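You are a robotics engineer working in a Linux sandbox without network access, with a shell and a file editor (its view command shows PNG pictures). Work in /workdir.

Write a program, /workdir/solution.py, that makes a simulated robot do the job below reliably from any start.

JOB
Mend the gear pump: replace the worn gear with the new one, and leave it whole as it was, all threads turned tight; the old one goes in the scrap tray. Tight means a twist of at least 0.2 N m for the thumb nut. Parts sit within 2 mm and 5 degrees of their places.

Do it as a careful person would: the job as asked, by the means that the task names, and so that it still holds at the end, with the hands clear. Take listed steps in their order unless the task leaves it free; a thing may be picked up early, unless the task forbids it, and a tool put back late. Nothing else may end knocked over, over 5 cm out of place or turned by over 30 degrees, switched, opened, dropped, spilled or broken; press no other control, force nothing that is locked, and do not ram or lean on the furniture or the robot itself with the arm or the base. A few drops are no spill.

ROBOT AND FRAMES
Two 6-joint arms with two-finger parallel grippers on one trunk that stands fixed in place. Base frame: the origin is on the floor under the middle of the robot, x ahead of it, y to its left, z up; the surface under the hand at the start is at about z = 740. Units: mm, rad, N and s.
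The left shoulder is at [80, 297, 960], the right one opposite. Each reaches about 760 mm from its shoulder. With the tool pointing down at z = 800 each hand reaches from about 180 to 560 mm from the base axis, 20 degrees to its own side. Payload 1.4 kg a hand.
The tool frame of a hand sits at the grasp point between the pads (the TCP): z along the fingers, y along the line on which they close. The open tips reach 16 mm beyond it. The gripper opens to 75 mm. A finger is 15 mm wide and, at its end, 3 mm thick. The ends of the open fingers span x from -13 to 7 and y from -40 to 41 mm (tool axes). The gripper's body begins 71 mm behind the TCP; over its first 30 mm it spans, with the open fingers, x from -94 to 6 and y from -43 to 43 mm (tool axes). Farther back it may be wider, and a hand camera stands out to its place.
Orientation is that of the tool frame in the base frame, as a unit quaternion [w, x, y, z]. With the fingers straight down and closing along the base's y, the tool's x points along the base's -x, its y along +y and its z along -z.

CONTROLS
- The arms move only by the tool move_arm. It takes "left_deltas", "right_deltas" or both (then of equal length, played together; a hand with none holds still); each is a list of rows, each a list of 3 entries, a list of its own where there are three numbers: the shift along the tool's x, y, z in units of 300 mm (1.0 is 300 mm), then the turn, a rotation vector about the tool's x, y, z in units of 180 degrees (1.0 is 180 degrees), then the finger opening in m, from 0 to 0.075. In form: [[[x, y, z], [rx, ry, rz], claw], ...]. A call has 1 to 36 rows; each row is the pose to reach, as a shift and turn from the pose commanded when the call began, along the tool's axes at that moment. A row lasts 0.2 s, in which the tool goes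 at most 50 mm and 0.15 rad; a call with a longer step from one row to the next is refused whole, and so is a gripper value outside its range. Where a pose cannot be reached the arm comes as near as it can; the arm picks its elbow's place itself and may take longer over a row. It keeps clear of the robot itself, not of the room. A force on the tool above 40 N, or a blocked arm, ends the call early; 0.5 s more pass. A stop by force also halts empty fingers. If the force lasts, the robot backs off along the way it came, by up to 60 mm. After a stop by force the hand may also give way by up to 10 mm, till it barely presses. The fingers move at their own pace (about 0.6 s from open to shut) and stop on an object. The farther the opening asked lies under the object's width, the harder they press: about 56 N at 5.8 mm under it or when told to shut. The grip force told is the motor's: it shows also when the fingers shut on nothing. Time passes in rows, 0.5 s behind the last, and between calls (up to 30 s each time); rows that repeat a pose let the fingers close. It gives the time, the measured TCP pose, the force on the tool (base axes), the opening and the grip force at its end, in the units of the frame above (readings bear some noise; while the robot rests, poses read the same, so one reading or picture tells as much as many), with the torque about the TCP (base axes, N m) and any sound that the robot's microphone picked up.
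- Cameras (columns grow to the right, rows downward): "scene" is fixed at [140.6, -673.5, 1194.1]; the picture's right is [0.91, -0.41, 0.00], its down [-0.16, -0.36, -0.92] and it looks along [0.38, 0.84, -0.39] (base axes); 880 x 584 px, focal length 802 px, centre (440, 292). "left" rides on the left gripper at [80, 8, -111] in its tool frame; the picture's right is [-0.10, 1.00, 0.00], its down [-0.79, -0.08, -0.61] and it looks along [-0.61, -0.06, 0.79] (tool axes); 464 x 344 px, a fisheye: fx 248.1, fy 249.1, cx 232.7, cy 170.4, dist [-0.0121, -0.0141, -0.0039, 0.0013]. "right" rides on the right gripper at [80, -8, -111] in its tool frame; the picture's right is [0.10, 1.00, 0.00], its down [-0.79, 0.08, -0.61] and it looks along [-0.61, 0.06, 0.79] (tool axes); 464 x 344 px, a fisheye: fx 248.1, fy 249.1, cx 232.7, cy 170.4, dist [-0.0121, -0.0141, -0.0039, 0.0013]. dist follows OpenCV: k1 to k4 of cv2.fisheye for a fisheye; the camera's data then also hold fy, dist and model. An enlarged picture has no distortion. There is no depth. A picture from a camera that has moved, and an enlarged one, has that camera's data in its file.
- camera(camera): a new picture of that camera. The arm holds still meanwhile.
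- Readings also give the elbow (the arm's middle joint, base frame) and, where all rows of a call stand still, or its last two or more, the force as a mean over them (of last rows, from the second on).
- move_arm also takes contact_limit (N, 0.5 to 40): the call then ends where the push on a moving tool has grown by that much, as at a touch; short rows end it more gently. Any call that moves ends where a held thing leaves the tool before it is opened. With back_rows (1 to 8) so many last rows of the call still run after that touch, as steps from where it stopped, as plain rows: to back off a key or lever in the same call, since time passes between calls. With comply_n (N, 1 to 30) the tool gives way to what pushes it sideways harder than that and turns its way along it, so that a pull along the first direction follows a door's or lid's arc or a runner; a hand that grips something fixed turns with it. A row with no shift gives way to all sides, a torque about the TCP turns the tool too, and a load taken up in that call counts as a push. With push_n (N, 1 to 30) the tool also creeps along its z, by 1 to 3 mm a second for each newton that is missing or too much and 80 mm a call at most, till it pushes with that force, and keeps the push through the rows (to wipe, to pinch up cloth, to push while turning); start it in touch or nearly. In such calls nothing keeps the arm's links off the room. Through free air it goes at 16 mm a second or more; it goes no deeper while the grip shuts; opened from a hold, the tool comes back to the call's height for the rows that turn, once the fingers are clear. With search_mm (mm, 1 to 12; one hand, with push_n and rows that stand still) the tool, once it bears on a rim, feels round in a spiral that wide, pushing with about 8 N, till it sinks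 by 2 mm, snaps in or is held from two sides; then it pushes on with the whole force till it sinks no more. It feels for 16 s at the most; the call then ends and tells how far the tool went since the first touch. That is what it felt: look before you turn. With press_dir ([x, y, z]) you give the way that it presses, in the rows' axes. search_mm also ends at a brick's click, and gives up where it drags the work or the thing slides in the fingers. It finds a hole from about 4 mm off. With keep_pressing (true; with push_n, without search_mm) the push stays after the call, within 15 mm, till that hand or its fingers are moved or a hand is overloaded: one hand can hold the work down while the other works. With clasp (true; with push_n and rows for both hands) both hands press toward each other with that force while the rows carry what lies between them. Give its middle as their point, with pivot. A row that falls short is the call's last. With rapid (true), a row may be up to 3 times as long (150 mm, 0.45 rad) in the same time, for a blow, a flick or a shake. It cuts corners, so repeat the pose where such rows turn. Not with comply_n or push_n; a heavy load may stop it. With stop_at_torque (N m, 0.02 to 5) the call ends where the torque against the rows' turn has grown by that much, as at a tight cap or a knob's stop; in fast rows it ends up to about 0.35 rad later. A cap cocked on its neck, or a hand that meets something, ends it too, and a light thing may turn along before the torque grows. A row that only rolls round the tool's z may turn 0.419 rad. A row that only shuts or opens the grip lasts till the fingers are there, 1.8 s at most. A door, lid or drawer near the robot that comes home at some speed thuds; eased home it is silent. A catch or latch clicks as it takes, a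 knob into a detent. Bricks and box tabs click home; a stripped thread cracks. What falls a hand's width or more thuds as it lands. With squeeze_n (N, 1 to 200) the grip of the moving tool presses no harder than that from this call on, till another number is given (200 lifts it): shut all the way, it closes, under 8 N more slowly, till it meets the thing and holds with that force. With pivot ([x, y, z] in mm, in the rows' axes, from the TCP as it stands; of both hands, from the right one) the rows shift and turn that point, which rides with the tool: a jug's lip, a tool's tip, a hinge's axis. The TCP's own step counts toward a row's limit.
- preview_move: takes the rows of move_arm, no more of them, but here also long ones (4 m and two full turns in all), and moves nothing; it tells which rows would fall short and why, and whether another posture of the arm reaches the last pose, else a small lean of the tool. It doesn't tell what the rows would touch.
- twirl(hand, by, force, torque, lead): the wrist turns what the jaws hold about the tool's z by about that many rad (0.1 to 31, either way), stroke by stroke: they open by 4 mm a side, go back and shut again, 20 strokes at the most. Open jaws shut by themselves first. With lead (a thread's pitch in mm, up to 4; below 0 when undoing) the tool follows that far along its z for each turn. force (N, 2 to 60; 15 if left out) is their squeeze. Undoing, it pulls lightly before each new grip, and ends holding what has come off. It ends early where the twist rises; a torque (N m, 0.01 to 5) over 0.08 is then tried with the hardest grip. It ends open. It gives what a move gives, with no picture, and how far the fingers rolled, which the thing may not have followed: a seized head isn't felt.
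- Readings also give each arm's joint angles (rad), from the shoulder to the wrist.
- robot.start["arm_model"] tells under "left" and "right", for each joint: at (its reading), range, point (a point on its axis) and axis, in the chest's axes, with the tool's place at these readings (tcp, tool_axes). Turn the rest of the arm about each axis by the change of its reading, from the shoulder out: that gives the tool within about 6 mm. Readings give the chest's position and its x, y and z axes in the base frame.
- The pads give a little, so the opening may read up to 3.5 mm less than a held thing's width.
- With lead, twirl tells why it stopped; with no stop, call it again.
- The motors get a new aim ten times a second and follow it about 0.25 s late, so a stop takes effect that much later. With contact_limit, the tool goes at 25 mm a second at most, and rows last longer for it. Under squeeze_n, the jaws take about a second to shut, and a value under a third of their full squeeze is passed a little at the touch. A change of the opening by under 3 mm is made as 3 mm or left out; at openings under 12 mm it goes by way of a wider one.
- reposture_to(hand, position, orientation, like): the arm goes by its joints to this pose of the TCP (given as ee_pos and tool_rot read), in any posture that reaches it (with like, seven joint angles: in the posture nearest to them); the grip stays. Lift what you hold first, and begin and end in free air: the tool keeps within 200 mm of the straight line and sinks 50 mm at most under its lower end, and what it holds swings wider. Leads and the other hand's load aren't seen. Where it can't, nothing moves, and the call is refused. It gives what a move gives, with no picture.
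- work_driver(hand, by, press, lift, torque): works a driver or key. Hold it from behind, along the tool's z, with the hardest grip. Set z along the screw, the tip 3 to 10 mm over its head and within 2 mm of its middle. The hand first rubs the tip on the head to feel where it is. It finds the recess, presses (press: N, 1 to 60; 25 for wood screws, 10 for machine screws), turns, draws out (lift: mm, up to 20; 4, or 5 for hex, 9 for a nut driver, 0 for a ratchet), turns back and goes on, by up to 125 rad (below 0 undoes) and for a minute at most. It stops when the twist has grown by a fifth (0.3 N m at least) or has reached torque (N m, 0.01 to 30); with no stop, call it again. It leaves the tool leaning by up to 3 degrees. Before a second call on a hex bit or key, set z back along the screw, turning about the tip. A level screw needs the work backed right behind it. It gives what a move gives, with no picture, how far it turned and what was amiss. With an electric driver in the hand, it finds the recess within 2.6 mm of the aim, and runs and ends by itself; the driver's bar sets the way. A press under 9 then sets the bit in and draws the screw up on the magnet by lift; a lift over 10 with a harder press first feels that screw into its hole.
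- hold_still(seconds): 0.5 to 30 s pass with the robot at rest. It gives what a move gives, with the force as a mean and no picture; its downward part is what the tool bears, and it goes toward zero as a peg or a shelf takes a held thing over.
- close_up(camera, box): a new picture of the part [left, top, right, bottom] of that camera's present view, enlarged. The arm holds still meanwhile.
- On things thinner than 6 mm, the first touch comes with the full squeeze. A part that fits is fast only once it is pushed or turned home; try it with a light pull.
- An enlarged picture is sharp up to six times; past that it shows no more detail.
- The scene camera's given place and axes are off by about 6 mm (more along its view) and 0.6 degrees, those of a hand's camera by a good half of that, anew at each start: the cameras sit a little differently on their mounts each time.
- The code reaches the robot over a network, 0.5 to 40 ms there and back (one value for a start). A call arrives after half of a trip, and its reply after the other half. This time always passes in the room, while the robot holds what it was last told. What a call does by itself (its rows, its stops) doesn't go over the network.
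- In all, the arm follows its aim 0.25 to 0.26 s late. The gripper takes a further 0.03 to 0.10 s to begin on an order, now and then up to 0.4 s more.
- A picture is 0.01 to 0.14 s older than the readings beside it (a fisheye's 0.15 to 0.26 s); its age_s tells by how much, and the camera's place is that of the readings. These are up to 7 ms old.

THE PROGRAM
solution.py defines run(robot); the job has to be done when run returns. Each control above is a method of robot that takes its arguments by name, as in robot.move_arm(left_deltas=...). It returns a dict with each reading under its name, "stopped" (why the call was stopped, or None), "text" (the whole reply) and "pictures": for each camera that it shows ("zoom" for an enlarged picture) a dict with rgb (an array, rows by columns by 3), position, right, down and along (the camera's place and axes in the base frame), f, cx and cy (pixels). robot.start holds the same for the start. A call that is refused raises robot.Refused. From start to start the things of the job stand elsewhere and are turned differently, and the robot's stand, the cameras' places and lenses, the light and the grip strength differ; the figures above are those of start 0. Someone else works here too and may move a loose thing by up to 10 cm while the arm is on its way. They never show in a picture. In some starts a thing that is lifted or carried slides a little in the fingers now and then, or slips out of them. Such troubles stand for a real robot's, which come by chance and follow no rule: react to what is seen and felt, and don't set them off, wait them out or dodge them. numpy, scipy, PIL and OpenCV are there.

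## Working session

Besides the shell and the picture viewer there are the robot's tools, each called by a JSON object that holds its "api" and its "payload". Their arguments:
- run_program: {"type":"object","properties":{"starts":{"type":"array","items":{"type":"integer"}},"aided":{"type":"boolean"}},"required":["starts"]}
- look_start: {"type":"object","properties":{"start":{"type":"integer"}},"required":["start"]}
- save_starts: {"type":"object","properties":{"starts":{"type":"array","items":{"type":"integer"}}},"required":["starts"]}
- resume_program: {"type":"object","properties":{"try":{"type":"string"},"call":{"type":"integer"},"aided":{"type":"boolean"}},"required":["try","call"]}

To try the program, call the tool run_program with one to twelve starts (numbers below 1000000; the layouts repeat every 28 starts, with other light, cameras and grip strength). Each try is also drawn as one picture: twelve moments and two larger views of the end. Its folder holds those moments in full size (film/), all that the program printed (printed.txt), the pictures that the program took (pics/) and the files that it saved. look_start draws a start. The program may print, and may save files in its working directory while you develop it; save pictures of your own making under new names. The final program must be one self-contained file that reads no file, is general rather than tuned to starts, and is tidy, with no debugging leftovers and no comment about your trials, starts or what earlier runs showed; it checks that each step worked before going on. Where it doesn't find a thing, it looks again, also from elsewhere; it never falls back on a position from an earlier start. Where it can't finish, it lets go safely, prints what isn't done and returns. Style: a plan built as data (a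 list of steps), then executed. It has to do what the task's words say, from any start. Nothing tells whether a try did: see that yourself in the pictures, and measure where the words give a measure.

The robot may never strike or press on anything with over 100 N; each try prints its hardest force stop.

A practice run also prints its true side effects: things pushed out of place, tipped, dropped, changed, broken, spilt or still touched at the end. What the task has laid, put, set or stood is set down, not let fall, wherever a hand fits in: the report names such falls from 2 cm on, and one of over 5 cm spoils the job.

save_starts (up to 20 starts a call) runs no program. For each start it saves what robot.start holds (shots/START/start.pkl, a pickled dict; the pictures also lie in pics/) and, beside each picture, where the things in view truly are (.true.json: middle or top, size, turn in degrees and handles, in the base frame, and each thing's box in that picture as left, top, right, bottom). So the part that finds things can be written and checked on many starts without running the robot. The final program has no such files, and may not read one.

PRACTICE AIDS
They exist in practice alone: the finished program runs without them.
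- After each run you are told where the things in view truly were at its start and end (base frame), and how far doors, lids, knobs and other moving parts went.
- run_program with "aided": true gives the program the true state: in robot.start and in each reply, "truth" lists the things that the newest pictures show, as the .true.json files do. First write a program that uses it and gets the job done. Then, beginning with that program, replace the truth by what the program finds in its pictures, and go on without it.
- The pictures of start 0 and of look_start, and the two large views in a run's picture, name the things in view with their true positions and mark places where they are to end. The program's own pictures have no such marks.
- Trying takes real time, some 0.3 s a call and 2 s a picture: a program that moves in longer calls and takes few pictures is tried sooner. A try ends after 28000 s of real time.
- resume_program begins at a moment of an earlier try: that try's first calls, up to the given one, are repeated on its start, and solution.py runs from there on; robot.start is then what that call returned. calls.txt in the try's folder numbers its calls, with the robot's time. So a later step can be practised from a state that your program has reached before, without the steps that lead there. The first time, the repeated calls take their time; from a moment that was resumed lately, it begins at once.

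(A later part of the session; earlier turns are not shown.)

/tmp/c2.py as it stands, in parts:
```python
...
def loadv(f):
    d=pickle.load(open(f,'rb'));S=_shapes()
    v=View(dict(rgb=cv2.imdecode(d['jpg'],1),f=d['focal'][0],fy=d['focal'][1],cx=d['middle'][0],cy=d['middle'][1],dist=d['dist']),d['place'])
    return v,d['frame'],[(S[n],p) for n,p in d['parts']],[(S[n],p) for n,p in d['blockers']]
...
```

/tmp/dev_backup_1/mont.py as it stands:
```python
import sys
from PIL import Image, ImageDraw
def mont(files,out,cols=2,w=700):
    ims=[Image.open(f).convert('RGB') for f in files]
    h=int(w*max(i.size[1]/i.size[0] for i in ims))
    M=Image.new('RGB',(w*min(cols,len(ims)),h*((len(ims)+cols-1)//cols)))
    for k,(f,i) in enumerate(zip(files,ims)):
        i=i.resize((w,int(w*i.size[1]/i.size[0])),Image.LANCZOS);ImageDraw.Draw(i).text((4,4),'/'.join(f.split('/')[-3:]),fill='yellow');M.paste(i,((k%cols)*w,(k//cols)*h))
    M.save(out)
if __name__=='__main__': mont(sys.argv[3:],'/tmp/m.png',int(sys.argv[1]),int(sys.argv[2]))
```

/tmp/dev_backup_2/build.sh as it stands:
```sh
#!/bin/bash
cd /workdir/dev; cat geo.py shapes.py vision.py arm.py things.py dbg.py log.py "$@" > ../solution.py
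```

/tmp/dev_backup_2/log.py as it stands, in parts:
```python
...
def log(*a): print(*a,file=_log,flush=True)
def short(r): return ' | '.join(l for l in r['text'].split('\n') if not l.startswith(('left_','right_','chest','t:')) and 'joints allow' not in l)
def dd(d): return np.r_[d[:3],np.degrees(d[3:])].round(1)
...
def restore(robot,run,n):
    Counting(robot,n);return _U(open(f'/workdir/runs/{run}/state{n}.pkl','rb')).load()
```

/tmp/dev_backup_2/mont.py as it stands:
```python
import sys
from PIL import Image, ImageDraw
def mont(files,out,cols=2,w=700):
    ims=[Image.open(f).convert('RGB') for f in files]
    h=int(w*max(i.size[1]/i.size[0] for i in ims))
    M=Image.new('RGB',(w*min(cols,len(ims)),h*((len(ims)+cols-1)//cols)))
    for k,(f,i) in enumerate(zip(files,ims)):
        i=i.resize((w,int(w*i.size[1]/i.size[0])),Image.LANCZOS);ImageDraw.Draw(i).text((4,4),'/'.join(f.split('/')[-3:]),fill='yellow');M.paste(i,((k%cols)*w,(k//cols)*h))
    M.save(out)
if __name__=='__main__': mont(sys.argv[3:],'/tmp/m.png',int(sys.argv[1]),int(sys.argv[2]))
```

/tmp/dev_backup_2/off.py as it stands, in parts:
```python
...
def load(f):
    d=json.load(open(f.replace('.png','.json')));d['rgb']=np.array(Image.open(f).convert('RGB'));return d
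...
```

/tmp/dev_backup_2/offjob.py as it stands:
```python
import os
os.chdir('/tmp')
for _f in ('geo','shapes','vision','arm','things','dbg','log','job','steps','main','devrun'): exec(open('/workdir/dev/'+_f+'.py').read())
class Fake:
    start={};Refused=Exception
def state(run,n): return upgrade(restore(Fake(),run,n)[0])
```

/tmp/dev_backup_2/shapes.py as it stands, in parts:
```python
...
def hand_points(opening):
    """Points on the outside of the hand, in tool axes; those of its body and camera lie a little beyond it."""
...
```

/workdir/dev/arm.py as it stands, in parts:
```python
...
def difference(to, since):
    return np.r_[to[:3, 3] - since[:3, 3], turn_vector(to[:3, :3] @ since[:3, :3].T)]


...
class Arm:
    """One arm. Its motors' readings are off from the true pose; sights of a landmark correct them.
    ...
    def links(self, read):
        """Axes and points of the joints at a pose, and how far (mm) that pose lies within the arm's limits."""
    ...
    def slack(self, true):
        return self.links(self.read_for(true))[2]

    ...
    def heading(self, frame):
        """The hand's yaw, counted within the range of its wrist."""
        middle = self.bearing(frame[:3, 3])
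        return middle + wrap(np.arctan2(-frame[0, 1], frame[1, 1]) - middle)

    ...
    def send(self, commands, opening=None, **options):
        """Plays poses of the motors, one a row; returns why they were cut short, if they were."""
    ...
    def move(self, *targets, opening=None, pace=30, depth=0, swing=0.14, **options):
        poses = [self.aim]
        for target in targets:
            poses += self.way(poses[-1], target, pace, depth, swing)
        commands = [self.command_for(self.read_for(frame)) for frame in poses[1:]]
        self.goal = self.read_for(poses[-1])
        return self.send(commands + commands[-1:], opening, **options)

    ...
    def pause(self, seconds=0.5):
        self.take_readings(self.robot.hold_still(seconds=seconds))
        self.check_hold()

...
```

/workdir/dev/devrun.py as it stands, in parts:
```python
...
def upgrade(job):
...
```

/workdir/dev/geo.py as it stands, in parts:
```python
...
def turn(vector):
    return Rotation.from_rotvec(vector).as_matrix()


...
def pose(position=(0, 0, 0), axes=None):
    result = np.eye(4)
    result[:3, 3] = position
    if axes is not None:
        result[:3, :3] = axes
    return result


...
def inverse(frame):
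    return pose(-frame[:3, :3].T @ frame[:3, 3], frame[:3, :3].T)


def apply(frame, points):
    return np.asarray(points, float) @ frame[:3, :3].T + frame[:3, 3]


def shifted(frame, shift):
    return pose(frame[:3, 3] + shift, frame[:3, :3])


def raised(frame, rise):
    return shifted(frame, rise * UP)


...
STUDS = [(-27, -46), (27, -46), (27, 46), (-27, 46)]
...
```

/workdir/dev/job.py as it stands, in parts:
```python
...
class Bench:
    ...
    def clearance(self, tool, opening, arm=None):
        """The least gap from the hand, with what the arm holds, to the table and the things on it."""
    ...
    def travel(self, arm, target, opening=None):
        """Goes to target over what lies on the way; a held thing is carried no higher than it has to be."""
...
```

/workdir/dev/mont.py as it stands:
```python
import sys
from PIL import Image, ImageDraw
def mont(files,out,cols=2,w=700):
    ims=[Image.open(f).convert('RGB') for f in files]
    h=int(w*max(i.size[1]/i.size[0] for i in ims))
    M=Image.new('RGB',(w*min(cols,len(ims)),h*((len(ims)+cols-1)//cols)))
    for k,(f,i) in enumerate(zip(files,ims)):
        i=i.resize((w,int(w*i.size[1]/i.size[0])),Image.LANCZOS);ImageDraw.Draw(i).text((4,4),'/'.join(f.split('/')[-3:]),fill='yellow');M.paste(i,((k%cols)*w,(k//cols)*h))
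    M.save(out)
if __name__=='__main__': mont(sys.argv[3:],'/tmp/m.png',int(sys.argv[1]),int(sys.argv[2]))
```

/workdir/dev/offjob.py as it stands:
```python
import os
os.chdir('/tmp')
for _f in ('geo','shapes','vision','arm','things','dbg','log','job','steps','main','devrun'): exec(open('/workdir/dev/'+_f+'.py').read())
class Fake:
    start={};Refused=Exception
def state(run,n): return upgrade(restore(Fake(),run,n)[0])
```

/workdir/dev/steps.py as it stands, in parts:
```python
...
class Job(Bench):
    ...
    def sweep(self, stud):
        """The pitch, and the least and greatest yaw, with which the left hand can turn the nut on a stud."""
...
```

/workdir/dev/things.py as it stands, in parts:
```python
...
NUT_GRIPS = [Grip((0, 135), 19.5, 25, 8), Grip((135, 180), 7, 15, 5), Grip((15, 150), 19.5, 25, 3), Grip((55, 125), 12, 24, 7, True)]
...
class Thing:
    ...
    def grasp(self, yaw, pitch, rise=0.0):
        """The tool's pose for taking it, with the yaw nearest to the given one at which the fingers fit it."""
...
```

View /tmp/m.png

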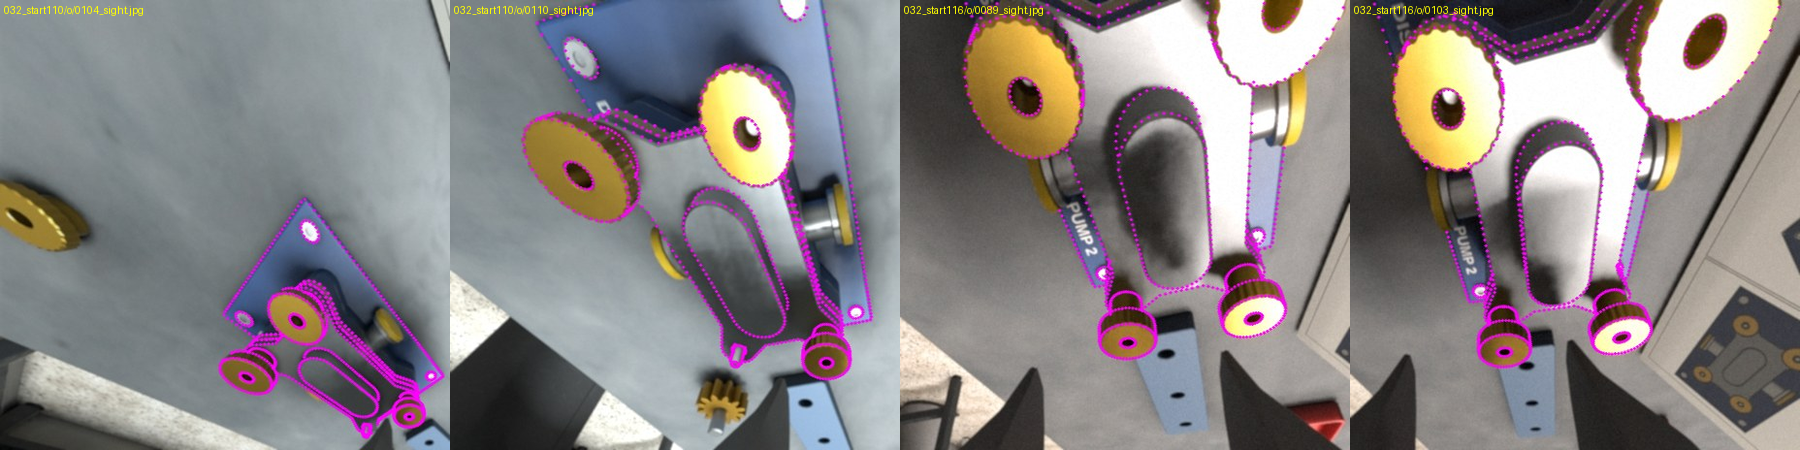

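```bash
cat > /tmp/c4.py <<'E'
__name__='x';exec(open('/tmp/c2.py').read())
for run,n,f,idx in (('032_start110',100,'0104',1),('032_start116',86,'0089',0)):
    job=state(run,n);arm=job.left
    v,fr,parts,bl=loadv(f'/workdir/runs/{run}/o/{f}_sight.pkl')
    pitch,low,high=job.sweep(STUDS[idx]);nut=job.nuts[idx];nut.grip=NUT_GRIPS[0]
    tool=v.place@inverse(arm.mount)
    print(run,'f',v.focal,'tool-goal',dd(difference(tool,nut.grasp(low,pitch,32))),'tool',tool[:3,3],'fit-pump',dd(difference(fr,job.pump.frame)))
    print(' err',np.degrees(arm.error[:6]),arm.error[6:9],'sd',np.degrees(np.sqrt(np.diag(arm.doubt))[:6]))
    for rise in (32,18,8,0):
        g=nut.grasp(low,pitch,rise);print(' rise',rise,'slack %.0f'%arm.slack(g),'clear75 %.1f clear36 %.1f'%(job.clearance(g,75),job.clearance(g,36)))
    pts=apply(nut.grasp(low,pitch),hand_points(36));print(' hand x max',pts[pts[:,0].argmax()], 'lowest body', pts[:72][pts[:72,2].argmin()])
E
python /tmp/c4.py; cd /workdir/runs; ls 032_start110/film 032_start116/film | tr '\n' ' '; python /workdir/dev/mont.py 2 800 032_start110/map.png 032_start110/pics/000_scene.png
```

```text
032_start110 f [212. 212.] tool-goal [34.9 -6.3  3.4 -1.7 -8.  -0. ] tool [591.4  182.68 862.01] fit-pump [12.2 -4.8  4.5 -0.3 -0.4 -0.1]
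 err [-0.64  0.15  0.15  3.59  4.29 -3.86] [ 4.78 -2.44  1.  ] sd [0.61 0.36 0.73 0.74 0.18 0.35]
 rise 32 slack 7 clear75 27.2 clear36 19.1
 rise 18 slack 10 clear75 14.5 clear36 6.5
 rise 8 slack 13 clear75 4.6 clear36 3.8
 rise 0 slack 14 clear75 0.4 clear36 3.1
 hand x max [649.56 296.6  934.43] lowest body [521.97 235.01 871.83]
032_start116 f [362.7 362.7] tool-goal [ 2.3  2.2 -2.2  0.3  0.2  0.4] tool [529.94  89.73 856.54] fit-pump [ 1.6 -4.3  1.9 -0.7  0.3 -0.7]
 err [-0.05 -0.2  -0.92 -3.55  1.2  -7.66] [-5.92  1.97 -1.29] sd [0.63 0.32 0.71 0.73 0.19 0.42]
 rise 32 slack 10 clear75 18.7 clear36 19.0
 rise 18 slack 14 clear75 5.2 clear36 6.3
 rise 8 slack 17 clear75 2.1 clear36 4.1
 rise 0 slack 19 clear75 0.0 clear36 3.3
 hand x max [ 590.87  170.88 1026.14] lowest body [481.88 128.01 866.99]
032_start110/film: 00_0s.png 01_47s.png 02_131s.png 03_223s.png 04_353s.png 05_558s.png 06_858s.png 07_1066s.png 08_1316s.png 09_1619s.png 10_2224s.png 11_2562s.png  032_start116/film: 00_0s.png 01_49s.png 02_100s.png 03_160s.png 04_257s.png 05_400s.png 06_615s.png 07_764s.png 08_943s.png 09_1163s.png 10_1462s.png 11_1750s.png 
```

View /tmp/m.png

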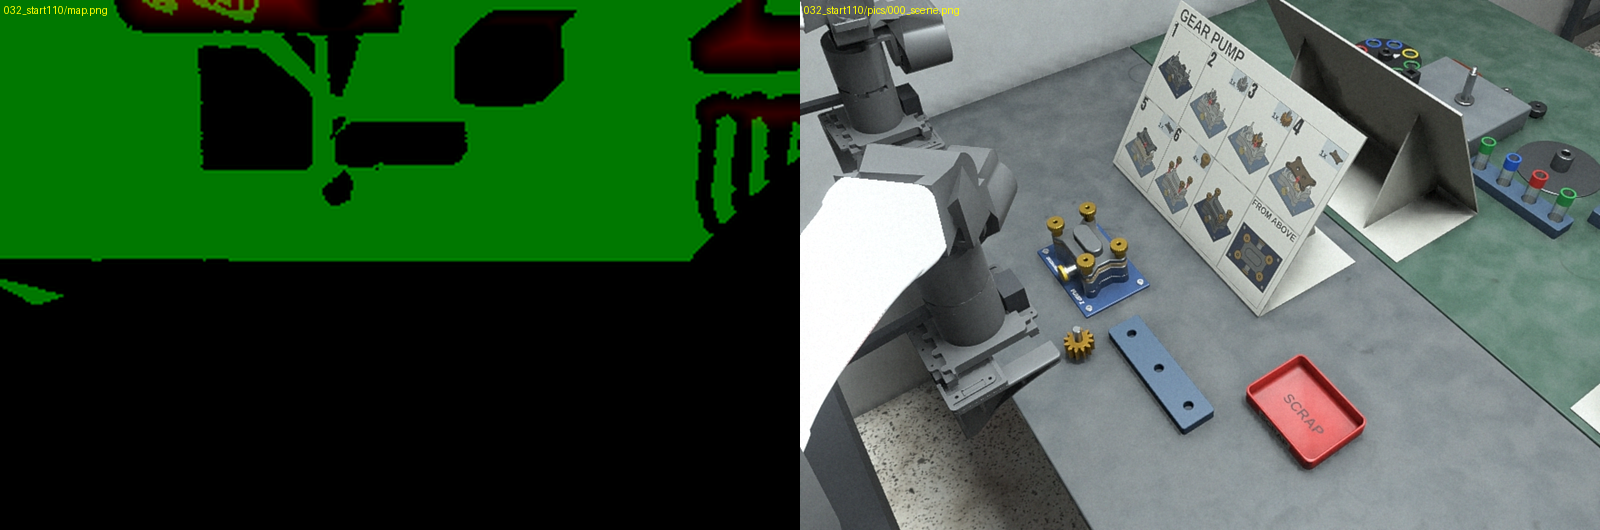

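```bash
cd /workdir/dev; cat > /tmp/r.py <<'E'
def run(robot):
    job, index = restore(robot, '032_start110', 100); upgrade(job)
    arm=job.left
    def rep(tag):
        log(tag,'cmd-read',dd(difference(arm.command,arm.read)),'slack %.1f'%arm.links(arm.command)[2],'J',np.round(arm.joints,3),'F',arm.force,arm.torque,short(_R[0].last),[l for l in _R[0].last['text'].split('\n') if 'allow' in l])
    orig=Arm.send
    def spy(self, commands, opening=None, **o):
        for c in commands: log('    row',c[:3,3],'head %.0f'%np.degrees(self.heading(c)),'slack %.1f'%self.links(c)[2])
        r=orig(self,commands,opening,**o); rep('sent'); return r
    Arm.send=spy
    log([ (j['range']) for j in robot.start.get('arm_model',{}).get('left',{}).get('joints',[])] if 'arm_model' in robot.start else 'no model')
    pitch,low,high=job.sweep(STUDS[1]);nut=job.nuts[1];nut.grip=NUT_GRIPS[0]
    job.travel(arm, nut.grasp(low, pitch, 32), 75)
    arm.pause();rep('pause')
    Image.fromarray(robot.camera(camera='scene')['pictures']['scene']['rgb']).save('scene1.png')
    Arm.send=orig
    for k in range(1,8):
        arm.move(nut.grasp(low+0.1*k, pitch, 32));rep('yaw %.0f'%np.degrees(low+0.1*k))
E
./build.sh job.py steps.py main.py devrun.py /tmp/r.py
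```

```text
(no output)
```

{"api": "resume_program", "payload": {"try": "032_start110", "call": 100}}

```text
start 110: the program ran to its end; ended at 239 s after 11 calls; force stops 0; side effects: none; picture: runs/033_start110/film.png
truly, at the start (base frame, mm): new gear middle [449.0, 104.0, 768.0], turned 80.0 degrees; beige wear plate middle [538.0, 230.0, 786.0], turned -90.0 degrees; pump cover middle [538.0, 230.0, 801.0], turned -90.0 degrees; thumb nut middle [511.0, 276.0, 810.0], turned -90.0 degrees; thumb nut middle [565.0, 276.0, 810.0], turned -90.0 degrees; thumb nut middle [511.0, 184.0, 810.0], turned -90.0 degrees; thumb nut middle [565.0, 184.0, 810.0], turned -90.0 degrees; scrap top [638.0, -150.0, 744.0], turned -90.0 degrees; gear holder middle [518.0, 10.0, 749.0], turned -90.0 degrees
truly, at the end (base frame, mm): new gear middle [449.0, 104.0, 768.0], turned 80.0 degrees; beige wear plate middle [538.0, 230.0, 786.0], turned -90.0 degrees; pump cover middle [538.0, 230.0, 801.0], turned -90.0 degrees; thumb nut middle [511.0, 276.0, 810.0], turned -90.0 degrees; thumb nut middle [565.0, 276.0, 810.0], turned -90.0 degrees; thumb nut middle [473.0, 380.0, 752.0], turned -149.0 degrees; thumb nut middle [565.0, 184.0, 810.0], turned -90.0 degrees; scrap top [638.0, -150.0, 744.0], turned -90.0 degrees; gear holder middle [518.0, 10.0, 749.0], turned -90.0 degrees; leaflet middle [786.0, 218.0, 873.0], turned -90.0 degrees; green lead middle [459.0, -488.0, 743.0]; scrap tray middle [638.0, -150.0, 754.0], turned -90.0 degrees; green plug middle [577.0, -462.0, 747.0], turned -90.0 degrees; green plug middle [577.0, -514.0, 747.0], turned -90.0 degrees; yellow plug middle [574.0, -566.0, 747.0], turned -90.0 degrees
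```

```bash
cd /workdir/runs/033_start110; cut -c1-260 log.txt; python - <<'E'
import pickle
s=pickle.load(open('/workdir/shots/0/start.pkl','rb'))
m=s['arm_model']['left']
print(m if not isinstance(m,dict) else {k:(v if k!='joints' else [(j['range']) for j in v]) for k,v in m.items()})
E
```

```text
[]
    row [472.09 385.97 780.89] head 5 slack 138.1
    row [472.05 385.96 791.2 ] head 5 slack 136.2
    row [472.   385.95 801.51] head 5 slack 134.2
    row [471.96 385.94 811.83] head 5 slack 131.8
    row [471.92 385.93 822.14] head 5 slack 129.2
    row [471.87 385.92 832.45] head 5 slack 126.3
    row [471.83 385.91 842.76] head 5 slack 123.2
    row [471.83 385.91 842.76] head 5 slack 123.2
sent cmd-read [ 3.1 -0.2  4.3 -0.1 -0.2 -0.3] slack 123.2 J [-0.23  0.56  0.    1.67  0.62  1.49 -0.11] F [-0.4  0.6 -1.4] [ 0.02 -0.07  0.04]  ["left joints allow a turn about the tool's z of: [1.92, -2.269]"]
    row [478.15 373.16 848.81] head -3 slack 118.2
    row [484.46 360.37 854.87] head -11 slack 112.6
    row [490.75 347.54 859.55] head -19 slack 106.9
    row [497.01 334.67 863.52] head -27 slack 100.9
    row [503.26 321.78 863.57] head -35 slack 95.7
    row [509.47 308.85 864.72] head -43 slack 89.6
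    row [515.63 295.91 864.76] head -50 slack 83.3
    row [521.74 282.95 867.4 ] head -58 slack 75.5
    row [527.8  269.99 868.83] head -66 slack 67.7
    row [533.81 257.04 868.84] head -74 slack 59.8
    row [539.77 244.1  868.85] head -82 slack 51.4
    row [545.67 231.18 867.58] head -90 slack 43.0
    row [551.55 218.29 861.56] head -98 slack 35.6
    row [557.33 205.44 861.05] head -105 slack 26.0
    row [563.06 192.63 860.99] head -113 slack 16.0
    row [568.73 179.89 860.69] head -121 slack 5.8
    row [568.73 179.88 860.22] head -121 slack 5.9
    row [568.73 179.88 860.22] head -121 slack 5.9
sent cmd-read [-34.1   6.3 -17.8   1.8   8.9  -0.4] slack 5.9 J [ 0.2   1.11  0.    0.55  1.33  1.24 -1.92] F [-12.6   2.   -3.4] [-0.19 -0.8   0.03]  ["left joints allow a turn about the tool's z of: [0.0, 0.0]"]
pause cmd-read [-32.7   6.  -10.5   1.7   8.   -0.4] slack 5.9 J [ 0.2   1.12  0.    0.55  1.33  1.24 -1.92] F [-14.4   3.   -3.2] [-0.22 -0.8   0.01]  []
yaw -112 cmd-read [-12.   -0.2   0.5   0.4   2.7   0. ] slack 8.0 J [ 0.2   1.11  0.    0.6   1.37  1.24 -1.83] F [ 9.7 -0.6  0.4] [ 0.   -0.19  0.03]  ["left joints allow a turn about the tool's z of: [0.175, -0.175]"]
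yaw -106 cmd-read [-0.1 -0.9  1.  -0.1  0.1  0.3] slack 10.2 J [ 0.2   1.08  0.    0.65  1.37  1.24 -1.73] F [ 6.3 -1.3  1.4] [ 0.03  0.   -0.05]  ["left joints allow a turn about the tool's z of: [0.175, -0.175]"]
yaw -101 cmd-read [ 1.5 -2.1  3.  -0.2 -0.3  0.1] slack 12.3 J [ 0.2   1.06  0.    0.69  1.32  1.24 -1.62] F [-9.3  1.2 -1.6] [ 0.02 -0.06  0.03]  ["left joints allow a turn about the tool's z of: [0.349, -0.349]"]
yaw -95 cmd-read [ 0.8 -1.3  3.3 -0.2 -0.5  0. ] slack 14.5 J [ 0.2   1.05  0.    0.71  1.29  1.24 -1.52] F [ 7.5 -0.5  0.2] [ 0.04  0.01 -0.05]  ["left joints allow a turn about the tool's z of: [0.524, -0.349]"]
yaw -89 cmd-read [ 1.5 -0.9  2.2  0.1 -0.5  0.2] slack 16.7 J [ 0.2   1.03  0.    0.76  1.24  1.24 -1.42] F [8.  0.  0.3] [ 0.05  0.04 -0.02]  ["left joints allow a turn about the tool's z of: [0.524, -0.349]"]
yaw -83 cmd-read [ 1.9 -0.5  2.7 -0.  -0.7 -0. ] slack 18.9 J [ 0.2   1.02  0.    0.78  1.21  1.25 -1.31] F [ 3.6 -0.4  0.2] [ 0.01  0.02 -0.04]  ["left joints allow a turn about the tool's z of: [0.698, -0.524]"]
yaw -78 cmd-read [ 2.4 -1.   3.9 -0.1 -0.8  0.2] slack 20.9 J [ 0.2   1.    0.    0.82  1.16  1.26 -1.21] F [ 0.7 -0.1  0.2] [ 0.    0.01 -0.03]  ["left joints allow a turn about the tool's z of: [0.698, -0.698]"]
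{'at': [0.1316, 0.03054, 0.0, 1.77762, 1.33273, 1.57568, 0.1309], 'range': [[-2.58309, 3.01942], [-1.53589, 2.05949], [0.0, 0.0], [0.03491, 3.05433], [-1.53589, 1.53589], [0.03491, 3.10669], [-2.05949, 2.05949]], 'point': [[60.0, 300.0, -40.9], [79.8, 297.3, 0.0], [79.8, 297.3, 0.0], [87.8, 296.3, 263.9], [337.9, 263.2, 264.6], [377.1, 258.0, 190.6], [338.0, 263.4, 155.3]], 'axis': [[0.0, 0.0, -1.0], [0.1313, 0.9913, 0.0], [0.0, 0.0, 0.0], [0.1313, 0.9913, 0.0], [0.1313, 0.9913, 0.0], [0.9913, -0.1313, 0.0006], [-0.0012, -0.0047, 1.0]], 'slides': [False, False, False, False, False, False, False], 'tcp': [294.1, 264.0, 24.2], 'tool_axes': [[-1.0, 0.0007, -0.0012], [0.0007, 1.0, 0.0047], [0.0012, 0.0047, -1.0]]}
```

View /workdir/runs/033_start110/scene1.png

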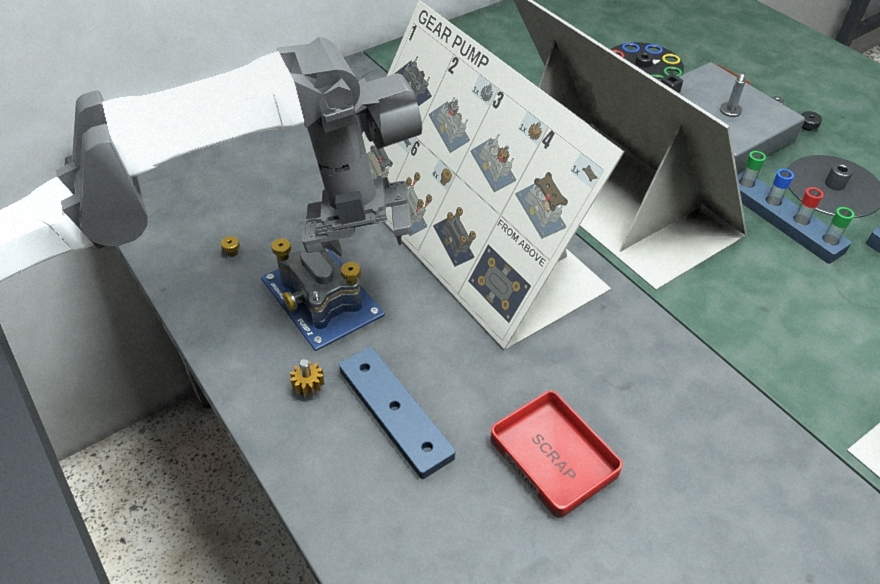

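```bash
cd /workdir/dev; cat > /tmp/r.py <<'E'
def run(robot):
    job, index = restore(robot, '032_start110', 100); upgrade(job)
    arm=job.left
    m=pickle.load(open('/workdir/shots/0/start.pkl','rb'))['arm_model']['left']
    def fk(q):
        T=np.eye(4)
        for a,p,d in zip(m['axis'],m['point'],np.array(q)-m['at']):
            R=turn(np.array(a)*d);T=T@pose(np.array(p)-R@p,R)
        u,_,v=np.linalg.svd(np.array(m['tool_axes']).T)
        return shifted(T@pose(m['tcp'],u@v),[0,0,960])
    log('check',dd(difference(fk(arm.joints),arm.read)))
    arm.move(raised(arm.aim,150),opening=75)
    def go(q):
        q0=np.array(arm.joints);n=int(np.abs(np.array(q)-q0).max()/0.13)+1
        try: r=arm.send([fk(q0+(np.array(q)-q0)*(k+1)/n) for k in range(n)]+[fk(q)]*2)
        except Trouble as t: r=str(t)[:80]
        log('want',q[3:],'got',np.round(arm.joints[3:],2),'F',arm.force,r or '')
    for swing in (1.24,1.57,1.9):
        go([0.1,0.6,0,0.9,1.2,swing,-1.95])
        for roll in (-1.95,-1.6,-1.2,0,1.2,1.6,1.95):
            go([0.1,0.6,0,0.9,1.2,swing,roll]);go([0.1,0.6,0,0.9,1.5,swing,roll])
E
./build.sh job.py steps.py main.py devrun.py /tmp/r.py
```

```text
(no output)
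```

{"api": "resume_program", "payload": {"try": "032_start110", "call": 100}}

```text
start 110: the program ran to its end; ended at 319 s after 46 calls; force stops 0; side effects: none; picture: runs/034_start110/film.png
truly, at the start (base frame, mm): new gear middle [449.0, 104.0, 768.0], turned 80.0 degrees; beige wear plate middle [538.0, 230.0, 786.0], turned -90.0 degrees; pump cover middle [538.0, 230.0, 801.0], turned -90.0 degrees; thumb nut middle [511.0, 276.0, 810.0], turned -90.0 degrees; thumb nut middle [565.0, 276.0, 810.0], turned -90.0 degrees; thumb nut middle [511.0, 184.0, 810.0], turned -90.0 degrees; thumb nut middle [565.0, 184.0, 810.0], turned -90.0 degrees; scrap top [638.0, -150.0, 744.0], turned -90.0 degrees; gear holder middle [518.0, 10.0, 749.0], turned -90.0 degrees
truly, at the end (base frame, mm): new gear middle [449.0, 104.0, 768.0], turned 80.0 degrees; beige wear plate middle [538.0, 230.0, 786.0], turned -90.0 degrees; pump cover middle [538.0, 230.0, 801.0], turned -90.0 degrees; thumb nut middle [511.0, 276.0, 810.0], turned -90.0 degrees; thumb nut middle [565.0, 276.0, 810.0], turned -90.0 degrees; thumb nut middle [473.0, 380.0, 752.0], turned -149.0 degrees; thumb nut middle [565.0, 184.0, 810.0], turned -90.0 degrees; scrap top [638.0, -150.0, 744.0], turned -90.0 degrees; leaflet middle [786.0, 218.0, 873.0], turned -90.0 degrees; green lead middle [459.0, -488.0, 743.0]; gear holder middle [518.0, 10.0, 749.0], turned -90.0 degrees; green plug middle [577.0, -462.0, 747.0], turned -90.0 degrees; yellow plug middle [574.0, -566.0, 747.0], turned -90.0 degrees
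```

```bash
cd /workdir/runs/034_start110; grep -v "0.9, 1.2," log.txt | cut -c1-160
```

```text
check [-0.1 -0.3 -0.  -0.1  0.   0. ]
want [0.9, 1.5, 1.24, -1.95] got [ 0.92  1.46  1.24 -1.94] F [ 3.2 -0.2  1.1] 
want [0.9, 1.5, 1.24, -1.6] got [ 0.9   1.46  1.24 -1.61] F [ 3.3 -0.5  0.6] 
want [0.9, 1.5, 1.24, -1.2] got [ 0.88  1.46  1.24 -1.2 ] F [-2.6  0.  -2. ] 
want [0.9, 1.5, 1.24, 0] got [ 0.91  1.47  1.24 -0.  ] F [-9.4 -1.7 -6.3] 
want [0.9, 1.5, 1.24, 1.2] got [0.88 1.46 1.24 1.2 ] F [-3.  -0.8 -3. ] 
want [0.9, 1.5, 1.24, 1.6] got [0.9  1.46 1.24 1.6 ] F [ 1.2 -0.6 -0.8] 
want [0.9, 1.5, 1.24, 1.95] got [0.89 1.46 1.24 1.95] F [-9.2  0.7 -4.7] 
want [0.9, 1.5, 1.57, -1.95] got [ 0.89  1.46  1.57 -1.95] F [ 1.4 -1.2  0.2] 
want [0.9, 1.5, 1.57, -1.6] got [ 0.9   1.46  1.57 -1.6 ] F [ 2.9 -0.7  0.4] 
want [0.9, 1.5, 1.57, -1.2] got [ 0.89  1.46  1.57 -1.2 ] F [-3.1  0.1 -2.3] 
want [0.9, 1.5, 1.57, 0] got [0.9  1.46 1.57 0.  ] F [-1.2  0.6 -2.2] 
want [0.9, 1.5, 1.57, 1.2] got [0.91 1.46 1.57 1.2 ] F [2.7 0.  0.8] 
want [0.9, 1.5, 1.57, 1.6] got [0.89 1.46 1.57 1.6 ] F [-6.9  0.9 -5.1] 
want [0.9, 1.5, 1.57, 1.95] got [0.9  1.46 1.57 1.95] F [ 2.4 -0.4  0.5] 
want [0.9, 1.5, 1.9, -1.95] got [ 0.88  1.46  1.9  -1.95] F [-2.6  0.6 -1.8] 
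want [0.9, 1.5, 1.9, -1.6] got [ 0.88  1.46  1.9  -1.6 ] F [3.1 0.  1.4] 
want [0.9, 1.5, 1.9, -1.2] got [ 0.92  1.46  1.9  -1.21] F [2.4 0.4 0.8] 
want [0.9, 1.5, 1.9, 0] got [ 0.87  1.46  1.9  -0.  ] F [1.2 0.5 0.4] 
want [0.9, 1.5, 1.9, 1.2] got [0.87 1.46 1.9  1.2 ] F [ 0.3  1.3 -1.3] 
want [0.9, 1.5, 1.9, 1.6] got [0.87 1.46 1.9  1.59] F [-3.5  0.6 -3.1] 
want [0.9, 1.5, 1.9, 1.95] got [0.89 1.46 1.9  1.95] F [ 2.7 -0.5  0.5] 
```

```bash
cd /workdir/runs/033_start110; python -c "
from PIL import Image
i=Image.open('scene1.png').crop((230,20,520,360));i.resize((290*4,340*4),Image.LANCZOS).save('/tmp/m.png')"
```

```text
(no output)
```

View /tmp/m.png

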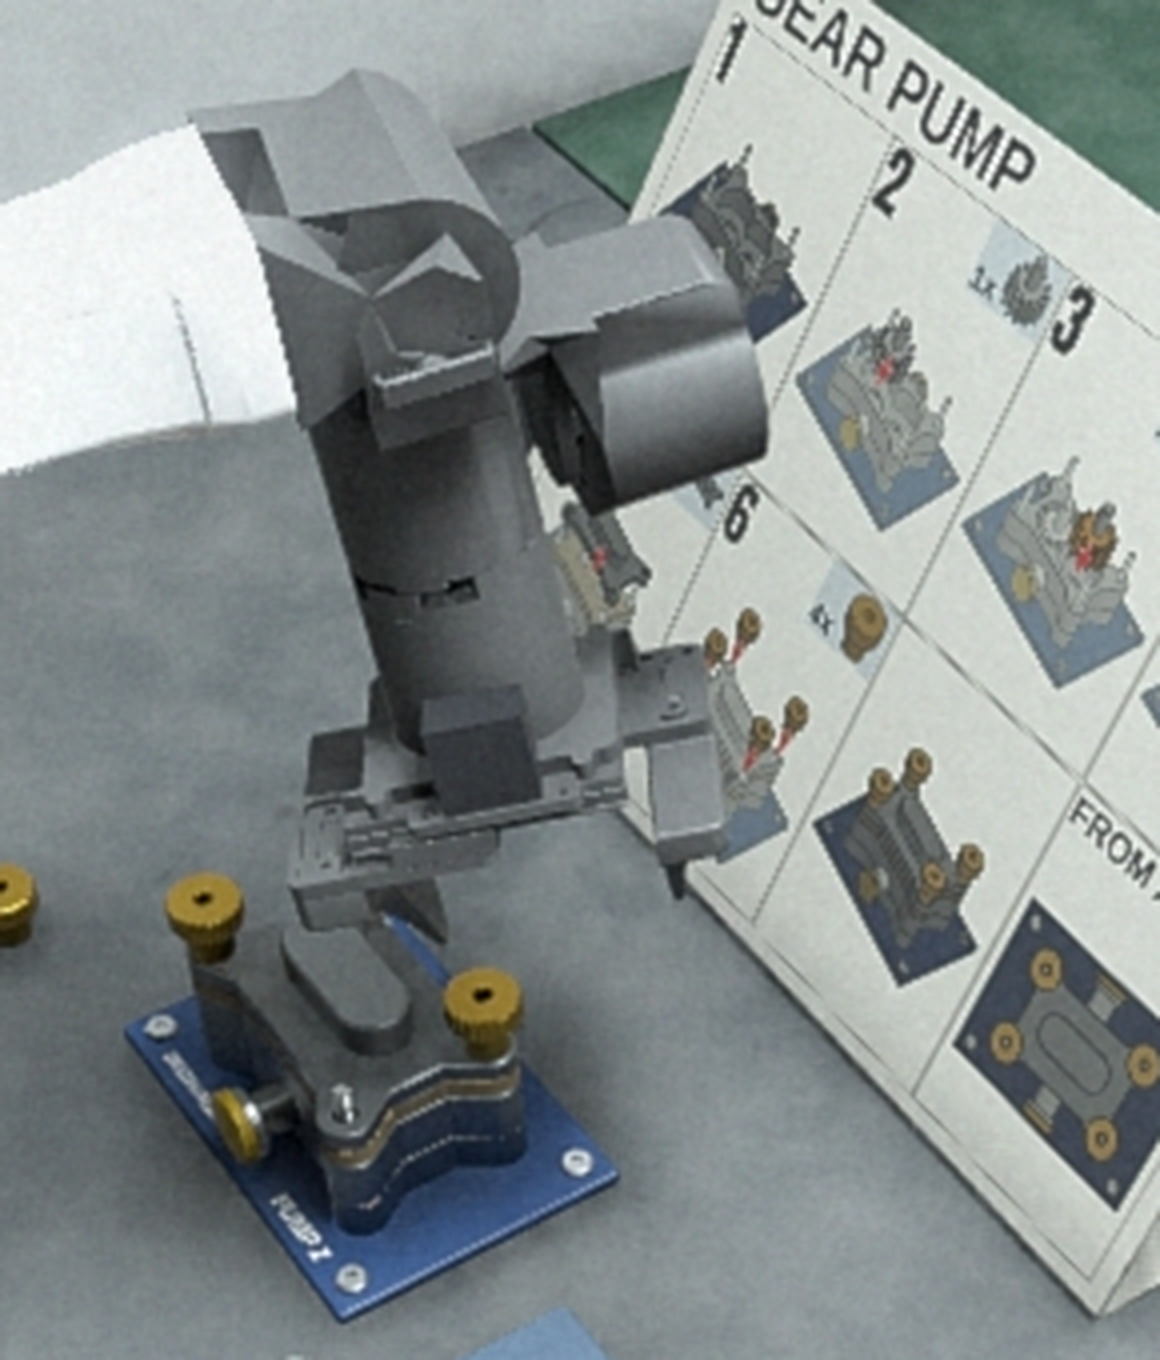

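```bash
cd /workdir/runs/034_start110; grep "0.9, 1.2," log.txt | cut -c1-100 | head -5; cd /workdir/dev; python - <<'E'
s=open('/tmp/r.py').read()
i=s.index("    for swing in")
s=s[:i]+'''    for sh,el in ((0.6,0.55),(0.9,0.55),(0.9,0.75)):
        go([0.2,sh,0,el,1.2,1.24,-1.92])
        for b in (1.3,1.4,1.48): go([0.2,sh,0,el,b,1.24,-1.92])
        go([0.2,sh,0,el,1.48,1.24,-1.6])
    go([0.2,0.9,0,0.55,1.2,1.24,-1.92])
    for sh in (1.0,1.05,1.11):
        for b in (1.2,1.3,1.4,1.46): go([0.2,sh,0,0.55,b,1.24,-1.92])
'''
s=s.replace("log('want',q[3:],'got',np.round(arm.joints[3:],2)","log('want',q[1:],'got',np.round(arm.joints[1:],2),'z %.0f'%arm.tool[2,3]")
open('/tmp/r.py','w').write(s)
E
./build.sh job.py steps.py main.py devrun.py /tmp/r.py
```

```text
want [0.9, 1.2, 1.24, -1.95] got [ 0.9   1.2   1.24 -1.94] F [-2.   0.3 -1.7] 
want [0.9, 1.2, 1.24, -1.95] got [ 0.9   1.2   1.24 -1.94] F [-4.4  1.4 -1.3] 
want [0.9, 1.2, 1.24, -1.6] got [ 0.87  1.22  1.24 -1.6 ] F [1.3 0.3 0.5] 
want [0.9, 1.2, 1.24, -1.2] got [ 0.87  1.22  1.24 -1.21] F [4.7 0.3 2.1] 
want [0.9, 1.2, 1.24, 0] got [ 0.9   1.21  1.24 -0.  ] F [-2.6  0.1 -1. ] 
```

{"api": "resume_program", "payload": {"try": "032_start110", "call": 100}}

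```text
start 110: the program ran to its end; ended at 268 s after 29 calls; force stops 0; side effects: none; picture: runs/035_start110/film.png
truly, at the start (base frame, mm): new gear middle [449.0, 104.0, 768.0], turned 80.0 degrees; beige wear plate middle [538.0, 230.0, 786.0], turned -90.0 degrees; pump cover middle [538.0, 230.0, 801.0], turned -90.0 degrees; thumb nut middle [511.0, 276.0, 810.0], turned -90.0 degrees; thumb nut middle [565.0, 276.0, 810.0], turned -90.0 degrees; thumb nut middle [511.0, 184.0, 810.0], turned -90.0 degrees; thumb nut middle [565.0, 184.0, 810.0], turned -90.0 degrees; scrap top [638.0, -150.0, 744.0], turned -90.0 degrees; gear holder middle [518.0, 10.0, 749.0], turned -90.0 degrees
truly, at the end (base frame, mm): new gear middle [449.0, 104.0, 768.0], turned 80.0 degrees; beige wear plate middle [538.0, 230.0, 786.0], turned -90.0 degrees; pump cover middle [538.0, 230.0, 801.0], turned -90.0 degrees; thumb nut middle [511.0, 276.0, 810.0], turned -90.0 degrees; thumb nut middle [565.0, 276.0, 810.0], turned -90.0 degrees; thumb nut middle [473.0, 380.0, 752.0], turned -149.0 degrees; thumb nut middle [565.0, 184.0, 810.0], turned -90.0 degrees; scrap top [638.0, -150.0, 744.0], turned -90.0 degrees; leaflet middle [786.0, 218.0, 873.0], turned -90.0 degrees; gear holder middle [518.0, 10.0, 749.0], turned -90.0 degrees; green lead middle [459.0, -488.0, 743.0]; scrap tray middle [638.0, -150.0, 754.0], turned -90.0 degrees; green plug middle [577.0, -462.0, 747.0], turned -90.0 degrees; yellow plug middle [574.0, -566.0, 747.0], turned -90.0 degrees; leaflet middle [1029.0, 180.0, 873.0], turned 90.0 degrees
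```

```bash
cd /workdir; ls; ls dev; wc -l dev/*.py; cat runs/035_start110/log.txt | tail -40
```

```text
dev
pics
runs
shots
solution.py
start0
arm.py
base.py
build.sh
cam.py
dbg.py
devrun.py
ed.py
env.py
geo.py
go.sh
job.py
log.py
main.py
mont.py
off.py
offjob.py
shapes.py
show.sh
stats.py
steps.py
things.py
vision.py
x.py
   294 dev/arm.py
    24 dev/base.py
    46 dev/cam.py
    16 dev/dbg.py
    29 dev/devrun.py
     9 dev/ed.py
    26 dev/env.py
   174 dev/geo.py
   488 dev/job.py
    34 dev/log.py
    31 dev/main.py
    10 dev/mont.py
     8 dev/off.py
     6 dev/offjob.py
   142 dev/shapes.py
    20 dev/stats.py
   387 dev/steps.py
   194 dev/things.py
   198 dev/vision.py
     2 dev/x.py
  2138 total
check [-0.1 -0.3 -0.  -0.1  0.   0. ]
want [0.6, 0, 0.55, 1.2, 1.24, -1.92] got [ 0.61  0.    0.52  1.21  1.24 -1.92] z 1158 F [ 1.3  0.1 -0.2] 
want [0.6, 0, 0.55, 1.3, 1.24, -1.92] got [ 0.6   0.    0.56  1.29  1.24 -1.92] z 1138 F [0.6 0.2 0.4] 
want [0.6, 0, 0.55, 1.4, 1.24, -1.92] got [ 0.58  0.    0.59  1.38  1.24 -1.92] z 1125 F [ 7.8 -1.1  5.6] 
want [0.6, 0, 0.55, 1.48, 1.24, -1.92] got [ 0.59  0.    0.57  1.42  1.24 -1.92] z 1122 F [-4.   0.  -4.3] 
want [0.6, 0, 0.55, 1.48, 1.24, -1.6] got [ 0.59  0.    0.57  1.42  1.24 -1.61] z 1112 F [ 1.3 -1.5  0.8] 
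want [0.9, 0, 0.55, 1.2, 1.24, -1.92] got [ 0.92  0.    0.5   1.23  1.24 -1.92] z 994 F [-9.2  1.7 -2.7] 
want [0.9, 0, 0.55, 1.3, 1.24, -1.92] got [ 0.92  0.    0.51  1.32  1.24 -1.92] z 986 F [-5.5  1.  -1.5] 
want [0.9, 0, 0.55, 1.4, 1.24, -1.92] got [ 0.91  0.    0.58  1.38  1.24 -1.92] z 965 F [ 9.3 -1.2  2.3] 
want [0.9, 0, 0.55, 1.48, 1.24, -1.92] got [ 0.9   0.    0.57  1.38  1.24 -1.92] z 972 F [ 1.7 -0.7 -0.8] 
want [0.9, 0, 0.55, 1.48, 1.24, -1.6] got [ 0.9   0.    0.56  1.38  1.24 -1.6 ] z 973 F [ 2.9 -0.8 -0.1] 
want [0.9, 0, 0.75, 1.2, 1.24, -1.92] got [ 0.91  0.    0.72  1.23  1.24 -1.91] z 930 F [ 3.8 -1.3  2. ] 
want [0.9, 0, 0.75, 1.3, 1.24, -1.92] got [ 0.9   0.    0.76  1.3   1.24 -1.92] z 919 F [-0.8 -0.7 -0.6] 
want [0.9, 0, 0.75, 1.4, 1.24, -1.92] got [ 0.9   0.    0.76  1.39  1.24 -1.92] z 915 F [2.8 0.1 0.2] 
want [0.9, 0, 0.75, 1.48, 1.24, -1.92] got [ 0.9   0.    0.76  1.42  1.24 -1.92] z 915 F [-3.   0.1 -2.6] 
want [0.9, 0, 0.75, 1.48, 1.24, -1.6] got [ 0.9   0.    0.76  1.42  1.24 -1.61] z 914 F [ 2.1 -1.   0.3] 
want [0.9, 0, 0.55, 1.2, 1.24, -1.92] got [ 0.89  0.    0.56  1.2   1.24 -1.92] z 993 F [-2.1  0.7 -1.2] 
want [1.0, 0, 0.55, 1.2, 1.24, -1.92] got [ 1.03  0.    0.48  1.24  1.24 -1.92] z 941 F [-9.5  1.9 -2.6] 
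want [1.0, 0, 0.55, 1.3, 1.24, -1.92] got [ 1.05  0.    0.48  1.32  1.24 -1.92] z 924 F [10.3 -1.1  0.9] 
want [1.0, 0, 0.55, 1.4, 1.24, -1.92] got [ 1.    0.    0.54  1.35  1.24 -1.92] z 928 F [-3.6  0.4 -0.8] 
want [1.0, 0, 0.55, 1.46, 1.24, -1.92] got [ 1.01  0.    0.53  1.35  1.24 -1.92] z 926 F [ 1.1 -1.1 -1.3] 
want [1.05, 0, 0.55, 1.2, 1.24, -1.92] got [ 1.03  0.    0.59  1.19  1.24 -1.92] z 909 F [ 3.5 -1.4  0.7] 
want [1.05, 0, 0.55, 1.3, 1.24, -1.92] got [ 1.03  0.    0.58  1.29  1.24 -1.92] z 903 F [ 3.4 -1.   1.5] 
want [1.05, 0, 0.55, 1.4, 1.24, -1.92] got [ 1.03  0.    0.59  1.37  1.24 -1.92] z 898 F [ 3.1 -1.1  0.7] 
want [1.05, 0, 0.55, 1.46, 1.24, -1.92] got [ 1.02  0.    0.6   1.37  1.24 -1.92] z 899 F [-13.1   1.8  -3.3] 
want [1.11, 0, 0.55, 1.2, 1.24, -1.92] got [ 1.09  0.    0.57  1.2   1.24 -1.92] z 877 F [-1.6  0.5 -0.5] 
want [1.11, 0, 0.55, 1.3, 1.24, -1.92] got [ 1.11  0.    0.55  1.3   1.24 -1.92] z 872 F [-7.3  1.  -1.7] 
want [1.11, 0, 0.55, 1.4, 1.24, -1.92] got [ 1.11  0.    0.55  1.34  1.24 -1.92] z 868 F [-1.1 -0.8 -0.9] 
want [1.11, 0, 0.55, 1.46, 1.24, -1.92] got [ 1.11  0.    0.55  1.34  1.24 -1.92] z 868 F [-10.7   2.3  -3.8] 
```

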